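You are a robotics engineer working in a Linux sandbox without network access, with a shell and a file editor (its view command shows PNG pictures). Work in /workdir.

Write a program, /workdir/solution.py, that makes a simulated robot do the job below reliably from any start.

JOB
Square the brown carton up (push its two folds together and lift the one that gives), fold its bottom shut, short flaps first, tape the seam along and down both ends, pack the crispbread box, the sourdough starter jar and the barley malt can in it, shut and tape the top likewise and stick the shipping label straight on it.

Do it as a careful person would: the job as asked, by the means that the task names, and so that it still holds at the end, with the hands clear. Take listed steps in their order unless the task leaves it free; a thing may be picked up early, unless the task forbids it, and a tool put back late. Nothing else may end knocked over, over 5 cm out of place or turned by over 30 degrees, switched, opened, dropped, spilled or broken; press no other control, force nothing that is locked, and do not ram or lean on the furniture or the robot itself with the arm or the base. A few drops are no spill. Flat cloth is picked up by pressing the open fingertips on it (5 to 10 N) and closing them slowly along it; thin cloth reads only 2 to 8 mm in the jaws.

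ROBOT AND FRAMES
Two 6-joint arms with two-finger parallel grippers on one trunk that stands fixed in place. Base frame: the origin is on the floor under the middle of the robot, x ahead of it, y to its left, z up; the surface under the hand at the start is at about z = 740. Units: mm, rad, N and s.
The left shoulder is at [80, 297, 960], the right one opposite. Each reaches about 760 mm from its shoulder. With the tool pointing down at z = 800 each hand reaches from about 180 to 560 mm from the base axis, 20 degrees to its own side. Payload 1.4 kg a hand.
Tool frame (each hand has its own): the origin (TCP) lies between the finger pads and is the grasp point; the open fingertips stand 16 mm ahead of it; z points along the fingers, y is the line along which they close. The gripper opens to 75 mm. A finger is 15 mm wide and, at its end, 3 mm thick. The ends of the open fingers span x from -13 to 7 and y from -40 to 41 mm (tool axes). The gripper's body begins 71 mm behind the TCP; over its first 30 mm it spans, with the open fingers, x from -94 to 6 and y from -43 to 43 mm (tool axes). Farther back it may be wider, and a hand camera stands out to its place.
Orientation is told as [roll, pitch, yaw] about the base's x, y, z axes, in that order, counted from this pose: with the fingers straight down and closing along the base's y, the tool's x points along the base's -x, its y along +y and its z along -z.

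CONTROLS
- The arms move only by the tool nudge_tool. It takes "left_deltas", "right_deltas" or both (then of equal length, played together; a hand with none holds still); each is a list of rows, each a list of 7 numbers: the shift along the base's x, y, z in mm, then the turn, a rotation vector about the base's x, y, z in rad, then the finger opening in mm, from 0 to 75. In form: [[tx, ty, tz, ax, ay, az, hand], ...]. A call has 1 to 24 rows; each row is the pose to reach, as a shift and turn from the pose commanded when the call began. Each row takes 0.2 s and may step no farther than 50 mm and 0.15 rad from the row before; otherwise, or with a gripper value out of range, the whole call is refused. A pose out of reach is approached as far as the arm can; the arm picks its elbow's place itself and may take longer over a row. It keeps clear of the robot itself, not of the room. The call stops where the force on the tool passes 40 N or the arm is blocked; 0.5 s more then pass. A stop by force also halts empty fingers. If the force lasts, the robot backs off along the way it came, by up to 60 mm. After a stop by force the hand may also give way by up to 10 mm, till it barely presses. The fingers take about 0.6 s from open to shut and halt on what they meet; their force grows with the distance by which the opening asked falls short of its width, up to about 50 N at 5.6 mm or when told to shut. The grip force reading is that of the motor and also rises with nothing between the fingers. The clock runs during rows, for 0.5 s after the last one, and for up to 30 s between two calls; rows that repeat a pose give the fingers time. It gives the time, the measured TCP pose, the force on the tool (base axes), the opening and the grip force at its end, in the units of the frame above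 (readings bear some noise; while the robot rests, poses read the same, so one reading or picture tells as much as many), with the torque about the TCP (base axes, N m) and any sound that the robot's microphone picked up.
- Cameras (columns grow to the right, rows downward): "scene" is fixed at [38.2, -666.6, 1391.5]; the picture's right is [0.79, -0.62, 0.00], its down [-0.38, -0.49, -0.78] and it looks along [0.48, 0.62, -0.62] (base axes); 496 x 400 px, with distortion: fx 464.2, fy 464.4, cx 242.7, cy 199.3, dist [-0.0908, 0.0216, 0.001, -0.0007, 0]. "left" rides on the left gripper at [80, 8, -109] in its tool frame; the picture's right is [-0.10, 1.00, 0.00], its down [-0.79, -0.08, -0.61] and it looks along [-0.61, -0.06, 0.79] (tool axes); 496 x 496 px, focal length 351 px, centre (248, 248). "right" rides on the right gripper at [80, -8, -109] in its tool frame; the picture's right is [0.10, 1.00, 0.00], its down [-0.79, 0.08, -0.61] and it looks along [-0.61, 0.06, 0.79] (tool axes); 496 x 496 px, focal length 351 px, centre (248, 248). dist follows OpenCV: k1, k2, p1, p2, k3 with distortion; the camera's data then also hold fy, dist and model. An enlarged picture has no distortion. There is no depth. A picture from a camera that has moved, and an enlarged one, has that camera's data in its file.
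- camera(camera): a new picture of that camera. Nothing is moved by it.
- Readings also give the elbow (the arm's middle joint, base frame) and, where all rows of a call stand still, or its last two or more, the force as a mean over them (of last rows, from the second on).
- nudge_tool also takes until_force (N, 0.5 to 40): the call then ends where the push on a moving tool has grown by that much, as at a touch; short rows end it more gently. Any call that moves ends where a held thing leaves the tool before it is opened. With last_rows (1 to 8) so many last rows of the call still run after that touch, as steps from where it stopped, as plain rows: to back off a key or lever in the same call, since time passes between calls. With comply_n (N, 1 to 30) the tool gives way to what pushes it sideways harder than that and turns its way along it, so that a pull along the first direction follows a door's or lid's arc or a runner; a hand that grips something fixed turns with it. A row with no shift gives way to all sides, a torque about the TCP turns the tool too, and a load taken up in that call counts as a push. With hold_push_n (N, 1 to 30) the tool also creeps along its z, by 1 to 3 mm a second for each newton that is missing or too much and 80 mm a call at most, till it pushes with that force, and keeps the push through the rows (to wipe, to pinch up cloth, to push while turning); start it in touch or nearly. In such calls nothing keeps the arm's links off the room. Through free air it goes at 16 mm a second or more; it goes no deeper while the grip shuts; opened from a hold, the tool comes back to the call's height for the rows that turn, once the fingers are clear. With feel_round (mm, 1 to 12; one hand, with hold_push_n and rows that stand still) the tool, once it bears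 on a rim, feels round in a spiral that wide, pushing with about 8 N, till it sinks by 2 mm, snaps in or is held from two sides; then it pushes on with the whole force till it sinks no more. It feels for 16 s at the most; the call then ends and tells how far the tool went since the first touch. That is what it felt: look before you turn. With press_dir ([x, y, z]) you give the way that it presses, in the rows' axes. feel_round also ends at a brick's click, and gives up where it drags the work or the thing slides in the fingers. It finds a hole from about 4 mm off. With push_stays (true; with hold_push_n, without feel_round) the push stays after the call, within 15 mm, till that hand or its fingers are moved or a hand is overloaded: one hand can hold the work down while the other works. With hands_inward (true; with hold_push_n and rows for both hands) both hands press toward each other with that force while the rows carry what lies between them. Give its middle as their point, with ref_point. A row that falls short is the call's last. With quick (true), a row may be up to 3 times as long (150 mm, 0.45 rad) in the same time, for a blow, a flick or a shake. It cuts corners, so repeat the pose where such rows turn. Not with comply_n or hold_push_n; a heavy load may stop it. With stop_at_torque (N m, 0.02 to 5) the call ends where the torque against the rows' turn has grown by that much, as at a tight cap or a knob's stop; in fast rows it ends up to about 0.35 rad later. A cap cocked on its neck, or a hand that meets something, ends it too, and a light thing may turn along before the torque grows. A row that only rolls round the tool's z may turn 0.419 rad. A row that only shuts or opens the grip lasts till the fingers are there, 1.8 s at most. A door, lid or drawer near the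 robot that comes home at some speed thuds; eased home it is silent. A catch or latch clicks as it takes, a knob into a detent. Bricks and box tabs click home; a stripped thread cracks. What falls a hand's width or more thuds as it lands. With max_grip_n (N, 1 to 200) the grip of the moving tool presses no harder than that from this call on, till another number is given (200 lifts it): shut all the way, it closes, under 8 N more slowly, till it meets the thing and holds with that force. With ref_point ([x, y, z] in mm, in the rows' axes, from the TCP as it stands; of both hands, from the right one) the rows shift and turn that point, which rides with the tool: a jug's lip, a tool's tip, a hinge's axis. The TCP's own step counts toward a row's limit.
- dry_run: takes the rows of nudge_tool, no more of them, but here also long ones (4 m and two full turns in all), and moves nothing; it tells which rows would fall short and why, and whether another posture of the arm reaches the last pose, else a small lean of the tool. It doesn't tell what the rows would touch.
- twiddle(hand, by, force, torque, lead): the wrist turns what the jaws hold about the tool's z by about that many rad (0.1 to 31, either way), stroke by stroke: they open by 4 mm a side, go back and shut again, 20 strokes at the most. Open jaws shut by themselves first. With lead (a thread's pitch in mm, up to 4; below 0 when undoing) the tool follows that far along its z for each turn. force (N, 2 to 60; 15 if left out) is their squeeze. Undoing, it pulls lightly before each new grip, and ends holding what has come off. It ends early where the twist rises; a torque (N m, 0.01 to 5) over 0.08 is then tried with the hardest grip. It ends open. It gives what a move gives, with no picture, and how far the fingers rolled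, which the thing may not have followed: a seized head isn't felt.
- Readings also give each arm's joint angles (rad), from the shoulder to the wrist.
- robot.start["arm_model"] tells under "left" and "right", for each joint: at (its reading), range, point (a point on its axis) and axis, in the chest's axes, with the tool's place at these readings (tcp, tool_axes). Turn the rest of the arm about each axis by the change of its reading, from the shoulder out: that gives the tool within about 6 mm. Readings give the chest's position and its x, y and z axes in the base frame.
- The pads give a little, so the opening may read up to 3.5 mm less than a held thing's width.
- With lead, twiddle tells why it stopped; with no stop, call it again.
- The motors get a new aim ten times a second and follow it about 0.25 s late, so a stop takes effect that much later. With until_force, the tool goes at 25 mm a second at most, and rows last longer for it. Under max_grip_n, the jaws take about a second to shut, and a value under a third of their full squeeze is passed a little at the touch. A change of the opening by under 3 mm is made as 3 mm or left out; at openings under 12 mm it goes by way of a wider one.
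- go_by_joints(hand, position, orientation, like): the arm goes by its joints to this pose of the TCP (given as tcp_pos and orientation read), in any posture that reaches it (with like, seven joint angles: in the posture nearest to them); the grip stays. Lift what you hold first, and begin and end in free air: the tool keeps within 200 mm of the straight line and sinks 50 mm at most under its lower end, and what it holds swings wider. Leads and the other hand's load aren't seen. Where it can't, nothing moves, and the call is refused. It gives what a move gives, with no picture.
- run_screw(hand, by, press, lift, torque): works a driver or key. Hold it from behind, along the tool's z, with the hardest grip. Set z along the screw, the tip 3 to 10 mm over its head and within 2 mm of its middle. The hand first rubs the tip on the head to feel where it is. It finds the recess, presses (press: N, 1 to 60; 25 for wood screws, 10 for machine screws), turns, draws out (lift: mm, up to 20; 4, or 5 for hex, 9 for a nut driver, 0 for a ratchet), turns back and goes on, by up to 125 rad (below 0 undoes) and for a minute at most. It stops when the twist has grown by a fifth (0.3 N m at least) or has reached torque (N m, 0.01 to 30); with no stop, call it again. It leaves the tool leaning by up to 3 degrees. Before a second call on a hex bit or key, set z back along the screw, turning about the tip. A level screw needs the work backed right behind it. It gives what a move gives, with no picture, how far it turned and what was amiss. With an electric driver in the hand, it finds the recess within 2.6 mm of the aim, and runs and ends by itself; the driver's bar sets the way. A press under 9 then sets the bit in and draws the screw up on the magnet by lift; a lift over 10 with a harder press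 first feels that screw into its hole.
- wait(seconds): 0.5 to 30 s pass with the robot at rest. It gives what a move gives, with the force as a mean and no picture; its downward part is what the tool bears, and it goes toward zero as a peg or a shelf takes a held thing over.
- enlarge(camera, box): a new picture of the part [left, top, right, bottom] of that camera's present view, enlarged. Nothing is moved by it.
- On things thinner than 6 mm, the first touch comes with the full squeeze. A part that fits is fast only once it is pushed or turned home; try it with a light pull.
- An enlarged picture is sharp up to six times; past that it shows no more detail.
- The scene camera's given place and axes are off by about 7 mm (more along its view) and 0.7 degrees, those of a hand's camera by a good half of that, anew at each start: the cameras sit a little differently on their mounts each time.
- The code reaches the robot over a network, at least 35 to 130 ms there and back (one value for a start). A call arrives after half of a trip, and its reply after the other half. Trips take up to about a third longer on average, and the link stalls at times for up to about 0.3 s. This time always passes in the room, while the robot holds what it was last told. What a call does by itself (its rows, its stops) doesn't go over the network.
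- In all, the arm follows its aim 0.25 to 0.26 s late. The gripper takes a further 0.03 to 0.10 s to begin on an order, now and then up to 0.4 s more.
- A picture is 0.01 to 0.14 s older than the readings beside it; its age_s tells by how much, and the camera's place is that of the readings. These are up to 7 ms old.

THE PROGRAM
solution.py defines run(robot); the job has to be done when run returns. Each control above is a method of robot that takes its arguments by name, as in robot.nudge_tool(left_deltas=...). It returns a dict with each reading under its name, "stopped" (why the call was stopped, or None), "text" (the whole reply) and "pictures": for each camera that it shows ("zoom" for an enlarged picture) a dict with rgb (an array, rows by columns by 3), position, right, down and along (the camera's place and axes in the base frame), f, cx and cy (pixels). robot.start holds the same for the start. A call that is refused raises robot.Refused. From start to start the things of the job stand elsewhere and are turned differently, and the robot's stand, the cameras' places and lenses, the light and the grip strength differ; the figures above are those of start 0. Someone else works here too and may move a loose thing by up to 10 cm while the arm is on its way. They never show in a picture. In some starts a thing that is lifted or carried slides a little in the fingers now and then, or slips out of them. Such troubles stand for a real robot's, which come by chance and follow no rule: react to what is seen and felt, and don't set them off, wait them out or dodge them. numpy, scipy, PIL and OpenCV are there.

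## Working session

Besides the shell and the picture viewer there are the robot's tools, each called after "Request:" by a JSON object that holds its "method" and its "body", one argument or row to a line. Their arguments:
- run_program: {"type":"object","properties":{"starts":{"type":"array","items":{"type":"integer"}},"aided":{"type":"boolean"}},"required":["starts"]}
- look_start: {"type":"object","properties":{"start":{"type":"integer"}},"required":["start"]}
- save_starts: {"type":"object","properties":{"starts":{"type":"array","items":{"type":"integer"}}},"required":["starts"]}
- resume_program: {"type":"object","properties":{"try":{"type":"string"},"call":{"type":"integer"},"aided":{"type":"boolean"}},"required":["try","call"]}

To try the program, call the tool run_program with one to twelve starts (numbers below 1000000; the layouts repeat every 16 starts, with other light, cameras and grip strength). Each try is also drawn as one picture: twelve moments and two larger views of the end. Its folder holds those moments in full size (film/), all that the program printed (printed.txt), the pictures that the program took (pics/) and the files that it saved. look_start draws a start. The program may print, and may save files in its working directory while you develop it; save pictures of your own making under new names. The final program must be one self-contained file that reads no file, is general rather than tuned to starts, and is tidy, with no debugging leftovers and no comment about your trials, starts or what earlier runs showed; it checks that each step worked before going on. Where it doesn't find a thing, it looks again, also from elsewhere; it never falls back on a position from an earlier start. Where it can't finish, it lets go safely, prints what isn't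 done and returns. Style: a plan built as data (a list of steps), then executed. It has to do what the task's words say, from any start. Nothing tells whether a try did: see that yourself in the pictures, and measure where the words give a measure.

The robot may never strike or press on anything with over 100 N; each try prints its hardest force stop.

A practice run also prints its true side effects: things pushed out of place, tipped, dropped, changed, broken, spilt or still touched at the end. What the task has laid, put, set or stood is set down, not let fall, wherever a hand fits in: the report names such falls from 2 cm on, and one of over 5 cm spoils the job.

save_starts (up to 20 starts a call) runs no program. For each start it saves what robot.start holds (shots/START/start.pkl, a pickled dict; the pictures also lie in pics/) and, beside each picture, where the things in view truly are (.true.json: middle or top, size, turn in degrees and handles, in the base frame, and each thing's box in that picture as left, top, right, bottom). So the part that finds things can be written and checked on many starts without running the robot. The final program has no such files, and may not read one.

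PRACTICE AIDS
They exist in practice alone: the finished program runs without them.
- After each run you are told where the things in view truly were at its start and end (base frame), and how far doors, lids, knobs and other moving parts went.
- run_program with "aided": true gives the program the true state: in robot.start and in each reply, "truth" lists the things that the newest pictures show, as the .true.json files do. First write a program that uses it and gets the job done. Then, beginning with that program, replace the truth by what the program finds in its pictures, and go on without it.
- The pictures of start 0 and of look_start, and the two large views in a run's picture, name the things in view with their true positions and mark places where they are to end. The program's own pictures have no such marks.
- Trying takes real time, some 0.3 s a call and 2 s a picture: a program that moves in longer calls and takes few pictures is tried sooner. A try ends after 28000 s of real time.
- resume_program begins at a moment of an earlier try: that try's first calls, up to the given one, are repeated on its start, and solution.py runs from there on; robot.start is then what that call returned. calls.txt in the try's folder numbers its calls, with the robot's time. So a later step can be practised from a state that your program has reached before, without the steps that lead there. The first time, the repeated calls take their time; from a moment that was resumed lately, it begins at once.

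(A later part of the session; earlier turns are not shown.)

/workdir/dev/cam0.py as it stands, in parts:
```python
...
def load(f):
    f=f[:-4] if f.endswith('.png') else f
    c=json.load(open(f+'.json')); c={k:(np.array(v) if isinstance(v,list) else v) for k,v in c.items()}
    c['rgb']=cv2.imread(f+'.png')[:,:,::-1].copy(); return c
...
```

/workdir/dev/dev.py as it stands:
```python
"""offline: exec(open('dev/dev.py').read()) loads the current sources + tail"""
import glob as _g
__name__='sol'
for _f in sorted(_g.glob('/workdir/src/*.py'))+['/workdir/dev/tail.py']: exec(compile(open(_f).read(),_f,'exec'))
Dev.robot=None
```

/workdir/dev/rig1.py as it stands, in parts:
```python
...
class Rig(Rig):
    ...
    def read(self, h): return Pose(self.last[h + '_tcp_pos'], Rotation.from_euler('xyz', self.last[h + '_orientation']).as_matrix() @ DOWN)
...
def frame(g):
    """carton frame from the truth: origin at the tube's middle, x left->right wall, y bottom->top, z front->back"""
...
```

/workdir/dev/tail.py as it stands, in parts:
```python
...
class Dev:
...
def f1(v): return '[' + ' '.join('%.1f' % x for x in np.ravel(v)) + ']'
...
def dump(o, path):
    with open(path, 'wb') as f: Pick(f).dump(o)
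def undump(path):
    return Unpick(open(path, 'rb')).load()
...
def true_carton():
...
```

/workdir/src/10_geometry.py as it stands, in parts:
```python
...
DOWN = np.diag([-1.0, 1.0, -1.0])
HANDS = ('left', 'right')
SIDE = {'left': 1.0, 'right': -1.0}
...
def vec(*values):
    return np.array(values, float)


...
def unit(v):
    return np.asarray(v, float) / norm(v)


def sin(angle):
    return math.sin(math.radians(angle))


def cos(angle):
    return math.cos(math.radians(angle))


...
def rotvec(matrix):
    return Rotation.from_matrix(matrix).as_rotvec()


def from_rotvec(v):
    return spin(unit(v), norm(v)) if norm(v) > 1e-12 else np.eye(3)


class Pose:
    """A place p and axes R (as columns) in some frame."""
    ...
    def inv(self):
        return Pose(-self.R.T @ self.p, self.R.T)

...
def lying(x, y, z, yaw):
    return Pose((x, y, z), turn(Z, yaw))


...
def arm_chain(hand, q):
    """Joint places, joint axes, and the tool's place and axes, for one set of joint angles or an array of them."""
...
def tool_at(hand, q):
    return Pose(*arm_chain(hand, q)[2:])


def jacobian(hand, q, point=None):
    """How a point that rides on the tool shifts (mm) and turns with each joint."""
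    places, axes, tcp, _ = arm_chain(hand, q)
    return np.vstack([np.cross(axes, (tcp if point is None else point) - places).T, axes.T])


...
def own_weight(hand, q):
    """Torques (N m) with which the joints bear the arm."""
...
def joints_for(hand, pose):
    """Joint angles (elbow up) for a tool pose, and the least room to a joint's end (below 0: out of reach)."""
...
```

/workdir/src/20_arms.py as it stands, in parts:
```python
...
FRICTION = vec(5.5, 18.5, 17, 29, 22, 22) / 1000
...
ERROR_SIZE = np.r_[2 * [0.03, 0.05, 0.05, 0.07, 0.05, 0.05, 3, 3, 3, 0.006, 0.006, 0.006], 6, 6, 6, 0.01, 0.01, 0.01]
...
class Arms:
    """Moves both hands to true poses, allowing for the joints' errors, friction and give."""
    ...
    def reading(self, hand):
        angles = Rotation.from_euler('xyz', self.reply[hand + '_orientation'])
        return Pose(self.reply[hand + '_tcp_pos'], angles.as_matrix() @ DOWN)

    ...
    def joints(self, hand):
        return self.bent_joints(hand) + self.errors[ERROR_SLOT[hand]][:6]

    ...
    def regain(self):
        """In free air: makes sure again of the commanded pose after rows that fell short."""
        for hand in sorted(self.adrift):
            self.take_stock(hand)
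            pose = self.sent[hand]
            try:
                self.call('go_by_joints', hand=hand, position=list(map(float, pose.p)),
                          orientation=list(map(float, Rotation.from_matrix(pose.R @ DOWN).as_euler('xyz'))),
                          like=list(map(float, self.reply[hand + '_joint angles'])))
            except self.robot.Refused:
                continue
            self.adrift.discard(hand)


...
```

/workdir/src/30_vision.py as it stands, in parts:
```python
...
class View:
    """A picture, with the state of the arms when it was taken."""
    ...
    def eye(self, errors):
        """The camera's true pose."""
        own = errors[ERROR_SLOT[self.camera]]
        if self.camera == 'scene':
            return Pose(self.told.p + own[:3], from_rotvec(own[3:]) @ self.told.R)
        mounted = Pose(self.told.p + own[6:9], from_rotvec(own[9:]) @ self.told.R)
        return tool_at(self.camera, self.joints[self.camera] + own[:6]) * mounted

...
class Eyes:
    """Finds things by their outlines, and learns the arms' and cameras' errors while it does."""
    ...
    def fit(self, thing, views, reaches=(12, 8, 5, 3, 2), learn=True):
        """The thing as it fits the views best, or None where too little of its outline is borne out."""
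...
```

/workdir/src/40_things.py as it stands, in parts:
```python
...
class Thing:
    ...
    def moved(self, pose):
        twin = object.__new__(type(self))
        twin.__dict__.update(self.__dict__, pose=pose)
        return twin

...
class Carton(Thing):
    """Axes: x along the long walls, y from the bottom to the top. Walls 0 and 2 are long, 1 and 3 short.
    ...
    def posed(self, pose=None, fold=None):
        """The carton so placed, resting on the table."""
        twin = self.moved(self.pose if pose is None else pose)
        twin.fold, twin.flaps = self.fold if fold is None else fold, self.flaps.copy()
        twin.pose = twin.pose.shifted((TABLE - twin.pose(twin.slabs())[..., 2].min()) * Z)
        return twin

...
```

View /workdir/tmp/a.png

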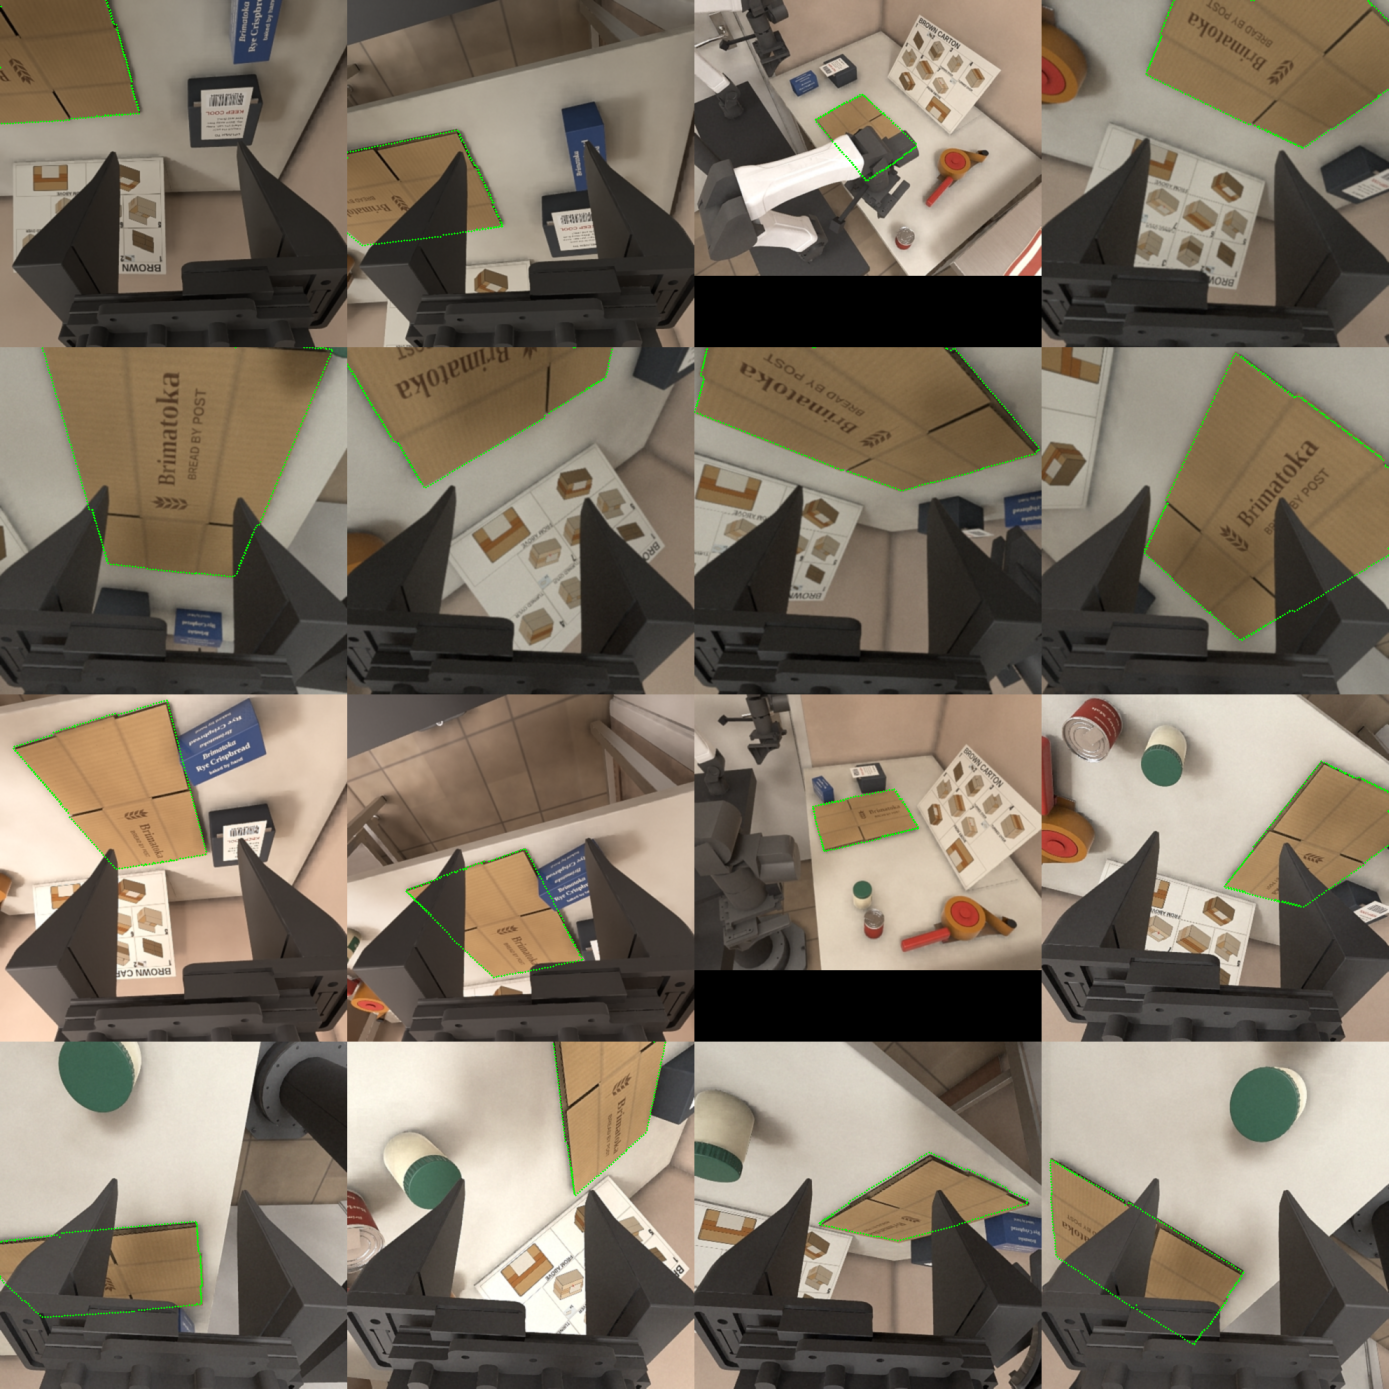

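```bash
cd /workdir; cat > dev/cal4.py <<'E'
# per-view true camera poses (carton truth known) -> tmp/cal4.pkl
exec(open('dev/dev.py').read())
import json
from types import SimpleNamespace as NS
D={}
def one(eyes,v,c):
    a=eyes.arms; a.doubt=np.diag((1e-4*ERROR_SIZE)**2); v.shake=vec(20,20,20,.06,.06,.06); c=c.moved(c.pose); c.spread=vec(1e-3,1e-3,1e-3,1e-3)
    keep={}
    def tr(frame,ev,arg):
        if ev=='return' and frame.f_code.co_name=='fit': keep.update(frame.f_locals)
    sys.setprofile(tr); r=eyes.fit(c,[v],(14,10,7,5,3,2,2,1.5),learn=False); sys.setprofile(None)
    if r is None or r.match<0.85: return
    e=v.eye(a.errors); x=keep['x'][-6:]
    return dict(h=v.camera,q=v.joints[v.camera],told=v.told,eye=Pose(e.p+x[:3],from_rotvec(x[3:])@e.R),cov=keep['doubt'][-6:,-6:],drag=getattr(v,'drag',np.zeros(6)))
for s in (4,10,12,6):
    arms,eyes,V,T=undump(f'runs/037_start{s}/views.pkl'); Dev.truth=T; Dev.seen=set(T); V=V[:15]
    P=true_carton()[0]; c=Carton().posed(lying(*P.p,P.yaw)); c.spread=vec(.01,.01,.01,.01)
    eyes.fit(c,V,(35,25,18,12,8,5,3,2,2)); err=arms.errors.copy()
    if s==4: e4=err; A4=(arms,eyes,c)
    prev={}
    for v in V:
        if v.camera in prev: v.drag=np.clip((v.joints[v.camera]-prev[v.camera])/0.03,-1,1)
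        prev[v.camera]=v.joints[v.camera]
    D[s]=[d for d in (one(eyes,v,c) for v in V if v.camera!='scene') if d]; print(s,len(D[s]))
for s,cx in ((4,445),(9,495)):
    run=f'runs/006_start{s}'; log={l['n']:l for l in pickle.load(open(run+'/state.pkl','rb'))}
    ns=[int(l.split()[0]) for l in open(run+'/calls.txt') if 'camera' in l][1:]
    fs=[f for f in sorted(glob.glob(run+'/pics/*.png')) if 'scene' not in f and '000' not in f]
    st=pickle.load(open(f'shots/{s}/start.pkl','rb')); arms=Arms(NS(start=st)); eyes=Eyes(arms); V=[]; prev={}
    for f,n in zip(fs,ns):
        p=json.load(open(f[:-4]+'.json')); p['rgb']=cv2.imread(f)[:,:,::-1]; arms.reply=log[n]['last']; h='left' if 'left' in f else 'right'
        v=View(arms,h,p,eyes.whites); V.append(v)
        qc=joints_for(h,Pose(*log[n]['cmd'][h]))[0]; v.drag=np.clip((qc-joints_for(h,arms.reading(h))[0])/FRICTION,-1,1)
    c=Carton().posed(lying(cx,0,0,-90)); c.spread=vec(.01,.01,.01,.01); eyes.fit(c,V,(35,25,18,12,8,5,3,2))
    D[s]=D.get(s,[])+[d for d in (one(eyes,v,c) for v in V) if d]; print(s,len(D[s]))
dump(D,'tmp/cal4.pkl')
E
python3 dev/cal4.py; cat > dev/cal5.py <<'E'
exec(open('dev/dev.py').read())
D=undump('tmp/cal4.pkl')
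def rows(d):
    h,q=d['h'],d['q']; T=tool_at(h,q); E=T*d['told']; J=jacobian(h,q,E.p); pl=arm_chain(h,q)[0]; g=own_weight(h,q)
    sh=lambda v:np.r_[v,0,0,0]; rot=lambda a,p:np.r_[np.cross(a,E.p-p),a]
    per={'zero':(J,ERROR_SIZE[:6]),'mount':(np.kron(np.eye(2),T.R),ERROR_SIZE[6:12]),
     'base':(np.column_stack([sh(X),sh(Y),sh(Z)]),[4]*3),'tilt':(np.column_stack([rot(X,pl[0]),rot(Y,pl[0])]),[.01]*2),
     'len':(np.column_stack([sh(unit(pl[i+1]-pl[i])) for i in (1,2,3)]),[2]*3),'gear':(J*(q-vec(0,.3,1.3,1,1.57,0)),[.01]*6),
     'pflex':(J*g,[.002,.002,.002,.01,.01,.01]),'pback':(J*d['drag'],[.005]*6),'cyc':(np.c_[J*np.sin(2*q),J*np.cos(2*q)],[.004]*12)}
    shared={'flex':(J*g,[.002,.002,.002,.02,.02,.02]),'back':(J*d['drag'],[.005]*6),'gsign':(J*np.tanh(g/.05),[.005]*6)}
    return per,shared
def resid(d,x):
    h=d['h']; t=d['told']; E=tool_at(h,d['q']+x[:6])*Pose(t.p+x[6:9],from_rotvec(x[9:12])@t.R); return np.r_[d['eye'].p-E.p,rotvec(d['eye'].R@E.R.T)]
groups=[[d for d in D[s] if d['h']==h] for s in D for h in HANDS]
def solve(pk,sk,noise=1.0,verbose=False):
    X0=[np.zeros(12) for g in groups]
    for it in range(3):
        p,s=rows(groups[0][0]); ps=np.concatenate([p[k][1] for k in ['zero','mount']+pk]); ss=np.concatenate([s[k][1] for k in sk]+[[]]); n=len(ps)*len(groups)+len(ss)
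        A=[];b=[];ld=0
        for gi,g in enumerate(groups):
            for d in g:
                p,s=rows(dict(d,q=d['q']+X0[gi][:6])); M=np.zeros((6,n)); B=np.hstack([p[k][0] for k in ['zero','mount']+pk]); M[:,gi*len(ps):(gi+1)*len(ps)]=B
                if sk: M[:,n-len(ss):]=np.hstack([s[k][0] for k in sk])
                r=resid(d,X0[gi])+B[:,:12]@X0[gi]; C=d['cov']+np.diag((noise*vec(1,1,1,.003,.003,.003))**2); L=np.linalg.inv(np.linalg.cholesky(C)); A.append(L@M); b.append(L@r); ld+=np.log(np.linalg.det(C))
        A=np.vstack(A); b=np.concatenate(b); sg=np.r_[np.tile(ps,len(groups)),ss]; H=A.T@A+np.diag(sg**-2.); x=np.linalg.solve(H,A.T@b)
        X0=[x[gi*len(ps):gi*len(ps)+12] for gi in range(len(groups))]
    chi=((b-A@x)**2).sum()+((x/sg)**2).sum(); ev=chi+ld+np.linalg.slogdet(H*sg*sg[:,None])[1]
    print(pk,sk,noise,'chi %.0f/%d  -2logZ %.0f'%(chi,len(b),ev), f1(x[n-len(ss):]*1000) if sk else '')
    if verbose:
        for gi in range(len(groups)): print(f1(x[gi*len(ps):(gi+1)*len(ps)]*np.where(ps<.5,1000,1)))
    return ev
if sys.argv[-1]=='scan':
    for nz in (1,.5): solve([],[],nz)
    for k in ('base','tilt','len','gear','pflex','pback','cyc'): solve([k],[],.5)
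    for k in ('flex','back','gsign'): solve([],[k],.5)
E
python3 dev/cal5.py scan
```

```text
Traceback (most recent call last):
  File "/workdir/dev/cal4.py", line 23, in <module>
    prev[v.camera]=v.joints[v.camera]
                   ~~~~~~~~^^^^^^^^^^
KeyError: 'scene'
Traceback (most recent call last):
  File "/workdir/dev/cal5.py", line 2, in <module>
    D=undump('tmp/cal4.pkl')
  File "/workdir/dev/tail.py", line 40, in undump
    return Unpick(open(path, 'rb')).load()
                  ~~~~^^^^^^^^^^^^
FileNotFoundError: [Errno 2] No such file or directory: 'tmp/cal4.pkl'
```

```bash
cd /workdir; sed -i "s/^        prev\[v.camera\]=v.joints\[v.camera\]/        prev[v.camera]=v.joints.get(v.camera)/" dev/cal4.py; python3 dev/cal4.py; python3 dev/cal5.py scan
```

```text
4 14
10 12
12 13
6 8
4 56
9 42
[] [] 1 chi 1252/786  -2logZ -1945 
[] [] 0.5 chi 3101/786  -2logZ -561 
['base'] [] 0.5 chi 1360/786  -2logZ -2235 
['tilt'] [] 0.5 chi 2585/786  -2logZ -1030 
['len'] [] 0.5 chi 2223/786  -2logZ -1394 
['gear'] [] 0.5 chi 1896/786  -2logZ -1595 
['pflex'] [] 0.5 chi 2263/786  -2logZ -1312 
['pback'] [] 0.5 chi 2026/786  -2logZ -1433 
['cyc'] [] 0.5 chi 1746/786  -2logZ -1721 
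[] ['flex'] 0.5 chi 2942/786  -2logZ -697 [0.0 0.3 1.8 -2.0 -0.6 -83.7]
[] ['back'] 0.5 chi 2588/786  -2logZ -1036 [-3.4 -1.6 -1.0 -2.7 -2.5 -1.4]
[] ['gsign'] 0.5 chi 2997/786  -2logZ -652 [0.0 1.3 0.2 -2.5 0.1 -8.1]
```

```bash
cd /workdir; cat > tmp/t.py <<'E'
exec(open('dev/cal5.py').read())
solve(['base'],['back'],.5)
for k in ('tilt','len','gear','pflex','pback','cyc'): solve(['base',k],['back'],.5)
for k in ('flex','gsign'): solve(['base'],['back',k],.5)
solve(['base','tilt','len'],['back','flex'],.5,True)
E
python3 tmp/t.py; python3 -c "
import pickle
for s in (4,9,6,10):
    m=pickle.load(open(f'/workdir/shots/{s}/start.pkl','rb')); print(s,m['chest position'],m['chest axes'],[[j['point'] for j in m['arm_model'][h]['joints'][:1]] for h in ('left','right')] if 'joints' in m['arm_model']['left'] else m['arm_model']['left'].keys())"
```

```text
['base'] ['back'] 0.5 chi 916/786  -2logZ -2641 [-2.8 -1.4 -1.0 -3.1 -2.3 -2.2]
['base', 'tilt'] ['back'] 0.5 chi 700/786  -2logZ -2812 [-3.0 -1.5 -0.6 -2.7 -3.1 -2.6]
['base', 'len'] ['back'] 0.5 chi 856/786  -2logZ -2667 [-2.8 -1.1 -0.8 -2.8 -2.2 -2.2]
['base', 'gear'] ['back'] 0.5 chi 724/786  -2logZ -2678 [-2.9 -0.8 -1.1 -2.8 -2.7 -1.7]
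['base', 'pflex'] ['back'] 0.5 chi 765/786  -2logZ -2715 [-2.9 -0.9 -0.8 -2.4 -2.6 -2.3]
['base', 'pback'] ['back'] 0.5 chi 845/786  -2logZ -2541 [-2.4 -2.5 -1.5 -2.8 -1.8 -2.5]
['base', 'cyc'] ['back'] 0.5 chi 703/786  -2logZ -2675 [-2.8 -1.0 -0.8 -2.3 -2.7 -2.2]
['base'] ['back', 'flex'] 0.5 chi 777/786  -2logZ -2758 [-2.9 -0.9 -0.9 -2.4 -2.7 -2.1 0.0 0.8 1.6 -0.5 8.2 -53.2]
['base'] ['back', 'gsign'] 0.5 chi 856/786  -2logZ -2688 [-2.9 -1.3 -0.8 -2.8 -2.7 -1.8 0.0 2.4 -0.6 -2.0 0.9 -5.9]
['base', 'tilt', 'len'] ['back', 'flex'] 0.5 chi 524/786  -2logZ -2936 [-3.1 -0.9 -0.7 -2.1 -2.9 -2.4 0.0 1.2 1.5 -0.3 -2.4 -47.3]
[-14.4 4.8 7.9 18.9 -32.8 60.5 5.5 -0.5 -4.1 8.1 -6.8 -0.4 7.7 1.7 -0.7 -0.3 -14.0 0.1 0.5 0.4]
[-4.2 -3.5 -2.4 -60.5 -15.2 -26.2 -0.8 0.4 2.1 -0.6 -2.9 -0.5 -13.5 -0.3 -0.2 -0.2 -6.6 -0.7 -0.3 -0.4]
[-9.5 0.6 2.3 13.7 -16.2 -8.9 3.3 -0.2 -0.8 2.7 6.9 0.3 3.0 -3.8 -2.7 -1.0 -12.5 0.1 -0.8 0.1]
[-12.6 13.5 10.5 37.4 -15.6 11.7 1.5 -3.5 -1.9 3.5 -1.9 1.9 8.9 0.9 0.3 -7.2 -15.8 1.1 0.5 -0.5]
[-9.8 -7.5 7.3 30.6 -22.5 -8.6 2.4 0.2 -0.1 3.2 2.8 0.1 5.1 -1.5 -1.8 6.3 -9.2 2.3 1.2 -0.6]
[-16.7 -18.8 14.7 58.5 -29.0 -38.3 1.6 0.0 0.1 -3.1 -4.6 -0.6 12.9 3.9 -5.0 -3.2 -10.8 -1.8 0.8 0.8]
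[-3.9 -2.2 5.6 -23.9 -19.7 -39.8 -0.5 0.6 0.2 6.0 -7.4 0.2 -0.1 1.1 -0.7 -5.2 4.4 -0.2 0.1 0.1]
[12.5 -1.6 -0.4 63.9 37.8 -22.5 -2.2 0.4 8.0 -3.6 -4.4 -0.4 15.1 2.8 -4.8 -4.4 -15.9 -3.0 1.5 1.5]
[0.1 4.2 2.4 -28.0 -3.8 18.8 -1.6 -1.3 -4.1 6.6 4.5 0.4 -4.2 0.0 -0.6 0.3 -16.4 0.6 -0.7 1.0]
[3.1 1.7 4.5 -82.3 -10.6 8.8 0.6 3.0 2.6 2.8 -8.7 -1.3 -14.1 -3.6 -0.2 1.2 -17.2 -1.3 -1.6 -0.3]
4 [-0.0, -0.0, 960.0] [[1.0, 0.0, 0.0], [0.0, 1.0, 0.0], [0.0, 0.0, 1.0]] dict_keys(['at', 'range', 'point', 'axis', 'slides', 'tcp', 'tool_axes'])
9 [-0.1, -0.1, 960.1] [[1.0, 0.0004, 0.0], [-0.0004, 1.0, 0.0], [0.0, 0.0, 1.0]] dict_keys(['at', 'range', 'point', 'axis', 'slides', 'tcp', 'tool_axes'])
6 [0.0, 0.0, 960.1] [[1.0, 0.0, 0.0], [0.0, 1.0, 0.0], [0.0, 0.0, 1.0]] dict_keys(['at', 'range', 'point', 'axis', 'slides', 'tcp', 'tool_axes'])
10 [0.1, 0.0, 960.1] [[1.0, 0.0004, 0.0], [-0.0004, 1.0, 0.0], [0.0, 0.0, 1.0]] dict_keys(['at', 'range', 'point', 'axis', 'slides', 'tcp', 'tool_axes'])
```

```bash
cd /workdir; python3 - <<'E'
s=open('dev/cal5.py').read()
s=s.replace("'base':(np.column_stack([sh(X),sh(Y),sh(Z)]),[4]*3),","'base':(np.column_stack([sh(X),sh(Y),sh(Z)]),[10,2.5,3]),'twist':(np.column_stack([rot(unit(pl[i+1]-pl[i]),pl[i]) for i in (1,2,3)]),[.01]*3),'rad':(np.column_stack([sh(unit(pl[1]-pl[0])),sh(np.cross(Z,unit(pl[1]-pl[0])))]),[4,4]),")
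s=s.replace("'gsign':","'sag':(np.column_stack([rot(Y,pl[0]),SIDE[h]*rot(X,pl[0]),sh(Z)]),[.02,.02,3]),'bend':(np.column_stack([rot(np.cross(Z,unit(pl[1]-pl[0])),pl[0])*g[1],rot(Y,pl[0])*g[1]*unit(pl[1]-pl[0])[0]]),[.003,.003]),'gsign':")
open('dev/cal5.py','w').write(s)
E
cat > tmp/t.py <<'E'
exec(open('dev/cal5.py').read())
solve(['base'],['back','flex'],.5)
for k in ('tilt','twist','rad','len'): solve(['base',k],['back','flex'],.5)
for k in ('sag','bend'): solve(['base'],['back','flex',k],.5)
solve(['twist','tilt','rad','len'],['back','flex'],.5)
solve(['base','tilt'],['back','flex','sag'],.3)
solve(['base','tilt','len'],['back','flex','sag'],.3)
solve(['base','tilt','len','twist'],['back','flex','sag'],.3)
solve(['base','tilt','len','pback'],['back','flex','sag'],.3)
solve(['base','tilt'],['back','flex','sag'],.4,True)
E
python3 tmp/t.py
```

```text
['base'] ['back', 'flex'] 0.5 chi 713/786  -2logZ -2817 [-2.8 -0.9 -0.9 -2.3 -2.7 -2.1 0.0 0.8 1.7 -0.5 7.8 -54.8]
['base', 'tilt'] ['back', 'flex'] 0.5 chi 491/786  -2logZ -2995 [-3.0 -0.8 -0.6 -2.1 -2.9 -2.4 0.0 1.1 1.4 -0.2 -3.8 -49.1]
['base', 'twist'] ['back', 'flex'] 0.5 chi 665/786  -2logZ -2792 [-2.9 -0.9 -0.8 -2.5 -2.7 -2.0 0.0 0.9 1.7 -0.3 7.6 -58.4]
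['base', 'rad'] ['back', 'flex'] 0.5 chi 653/786  -2logZ -2839 [-2.9 -0.9 -0.7 -2.4 -2.8 -2.2 0.0 0.9 1.6 -0.2 8.0 -55.5]
['base', 'len'] ['back', 'flex'] 0.5 chi 684/786  -2logZ -2813 [-2.9 -0.9 -0.8 -2.3 -2.7 -2.1 0.0 0.8 1.8 -1.5 9.2 -52.8]
['base'] ['back', 'flex', 'sag'] 0.5 chi 500/786  -2logZ -3017 [-3.0 -0.9 -0.6 -2.1 -2.9 -2.5 0.0 1.1 1.3 -0.2 -4.2 -48.2 -14.9 -0.8 -3168.0]
['base'] ['back', 'flex', 'bend'] 0.5 chi 635/786  -2logZ -2887 [-2.8 -0.9 -0.8 -2.4 -2.7 -2.1 0.0 1.3 1.3 -0.7 5.2 -63.2 -0.9 0.8]
['twist', 'tilt', 'rad', 'len'] ['back', 'flex'] 0.5 chi 955/786  -2logZ -2451 [-3.3 -1.0 -0.7 -2.4 -3.1 -2.3 0.0 1.0 1.6 -0.6 3.5 -48.5]
['base', 'tilt'] ['back', 'flex', 'sag'] 0.3 chi 703/786  -2logZ -2997 [-3.0 -0.8 -0.6 -2.0 -3.0 -2.6 0.0 1.2 1.5 -0.1 -4.7 -53.9 -15.4 0.0 -3358.9]
['base', 'tilt', 'len'] ['back', 'flex', 'sag'] 0.3 chi 674/786  -2logZ -2985 [-3.0 -0.9 -0.6 -2.0 -3.0 -2.6 0.0 1.2 1.7 -0.1 -4.3 -53.0 -15.4 0.0 -3167.6]
['base', 'tilt', 'len', 'twist'] ['back', 'flex', 'sag'] 0.3 chi 638/786  -2logZ -2938 [-3.1 -0.9 -0.6 -2.1 -3.0 -2.6 0.0 1.2 1.7 -0.4 -6.0 -51.3 -16.2 -1.0 -3235.6]
['base', 'tilt', 'len', 'pback'] ['back', 'flex', 'sag'] 0.3 chi 611/786  -2logZ -2865 [-2.3 -0.9 -0.9 -1.7 -3.0 -2.8 0.0 1.3 1.7 0.1 -4.8 -51.8 -16.3 0.1 -2592.2]
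['base', 'tilt'] ['back', 'flex', 'sag'] 0.4 chi 559/786  -2logZ -3025 [-3.0 -0.8 -0.6 -2.1 -3.0 -2.5 0.0 1.2 1.4 -0.1 -4.8 -52.6 -15.1 0.0 -3121.3]
[-13.6 6.2 6.6 19.5 -32.5 61.2 5.7 -0.5 -4.4 8.3 -7.0 -0.4 8.4 1.6 1.6 -1.0 0.1]
[-3.9 -2.6 -2.1 -60.3 -15.4 -26.0 -0.9 0.4 2.5 -0.8 -2.6 -0.4 -14.0 -0.7 2.8 0.6 6.2]
[-7.2 3.9 -0.5 17.8 -15.0 -6.5 2.8 -0.3 -1.1 3.1 7.9 0.3 2.8 -2.7 -1.5 -3.5 -3.3]
[-6.4 9.3 11.8 43.6 -13.3 17.4 1.3 -3.0 -4.0 2.8 -2.4 1.7 13.1 -0.1 0.6 -5.6 -4.4]
[-6.3 -12.6 9.7 34.3 -21.4 -5.6 1.5 0.3 -1.5 4.2 3.5 -0.0 8.8 -1.2 -0.3 4.3 2.8]
[-9.1 -18.4 13.4 64.7 -26.6 -31.2 1.4 1.0 -0.1 -2.3 -7.0 -1.0 16.1 1.6 -6.0 -1.0 1.0]
[-5.2 3.8 8.5 -19.3 -24.5 -39.6 -0.8 0.9 -0.1 5.7 -8.7 0.1 1.5 0.5 -0.1 -6.1 5.3]
[20.3 -1.0 -1.1 70.1 40.3 -15.0 -2.1 0.5 8.9 -4.6 -7.3 -0.4 18.9 1.1 -5.4 -4.6 -3.1]
[-0.9 6.9 -0.1 -26.8 -4.1 17.9 -2.0 -1.3 -3.6 6.6 5.4 0.4 -5.2 0.2 2.0 -1.4 -3.7]
[2.5 4.0 3.0 -81.0 -10.3 8.3 -0.1 2.7 4.3 2.5 -7.9 -1.3 -16.9 -4.7 3.2 2.9 -4.6]
```

```bash
cd /workdir; cat > tmp/t.py <<'E'
src=open('dev/cal5.py').read().replace("    return ev\n","    return ev,x,len(ps),np.linalg.inv(H)\n")
exec(src)
ev,x,n,C=solve(['base','tilt'],['back','flex','sag'],.4)
keys=[(s,h) for s in D for h in HANDS]
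for gi,(s,h) in enumerate(keys):
    st=pickle.load(open(f'shots/{s}/start.pkl','rb')); q=np.delete(st[h+'_joint angles'],2); e=x[gi*n:(gi+1)*n]
    q1=joints_for(h,Pose((350,200*SIDE[h],950),DOWN))[0]; q2=joints_for(h,Pose((400,300*SIDE[h],850),DOWN))[0]
    print(s,h[0],'base',f1(e[12:15]),'+-',f1(np.sqrt(np.diag(C))[gi*n+12:gi*n+15]),*[f1(-(tool_at(h,k+e[:6]).p-tool_at(h,k).p)) for k in (q,q1,q2)],'q1',q[0])
E
python3 tmp/t.py
```

```text
['base', 'tilt'] ['back', 'flex', 'sag'] 0.4 chi 559/786  -2logZ -3025 [-3.0 -0.8 -0.6 -2.1 -3.0 -2.5 0.0 1.2 1.4 -0.1 -4.8 -52.6 -15.1 0.0 -3121.3]
4 l base [8.4 1.6 1.6] +- [0.6 0.5 1.3] [5.5 2.2 1.4] [6.2 2.2 1.7] [7.4 3.6 2.1] q1 0.442
4 r base [-14.0 -0.7 2.8] +- [0.6 0.6 1.3] [-10.1 -10.2 -0.4] [-14.2 -4.4 0.7] [-15.6 -0.0 0.9] q1 0.759
10 l base [2.8 -2.7 -1.5] +- [1.7 1.5 2.3] [3.8 -1.5 -0.1] [4.0 -1.1 -0.0] [4.5 -0.2 0.3] q1 0.464
10 r base [13.1 -0.1 0.6] +- [2.2 1.6 2.4] [8.7 8.5 3.6] [13.0 2.8 2.6] [15.4 -0.9 2.7] q1 0.822
12 l base [8.8 -1.2 -0.3] +- [1.5 1.4 2.2] [9.7 -4.7 -3.5] [10.6 -1.7 -3.4] [10.1 1.2 -3.8] q1 0.578
12 r base [16.1 1.6 -6.0] +- [1.5 1.1 2.1] [15.7 12.2 -5.1] [18.4 5.0 -5.9] [18.0 -0.1 -6.6] q1 0.709
6 l base [1.5 0.5 -0.1] +- [5.8 2.4 2.8] [-0.4 1.9 2.9] [-1.6 1.3 3.4] [-1.4 0.6 3.6] q1 0.78
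6 r base [18.9 1.1 -5.4] +- [1.5 1.3 2.1] [15.9 5.9 -3.4] [15.7 6.2 -3.7] [16.2 0.8 -4.3] q1 0.232
9 l base [-5.2 0.2 2.0] +- [0.9 0.7 1.3] [-5.7 4.4 2.7] [-6.0 3.0 3.0] [-5.7 1.2 3.3] q1 0.503
9 r base [-16.9 -4.7 3.2] +- [0.8 0.7 1.4] [-11.9 -15.1 3.5] [-17.2 -8.2 4.4] [-18.1 -3.0 4.7] q1 0.757
```

```bash
cd /workdir; ls; wc -l src/*.py dev/*.py
```

```text
dev
pics
runs
shots
solution.py
src
start0
tmp
  240 src/10_geometry.py
  304 src/20_arms.py
  261 src/30_vision.py
  102 src/40_things.py
   63 dev/cal1.py
   31 dev/cal2.py
   17 dev/cal3.py
   36 dev/cal4.py
   35 dev/cal5.py
   19 dev/cam0.py
    5 dev/dev.py
   14 dev/exp.py
   21 dev/hull.py
  115 dev/kin.py
   35 dev/lay.py
   28 dev/mont.py
  130 dev/rig0.py
  157 dev/rig1.py
   84 dev/tail.py
 1697 total
```

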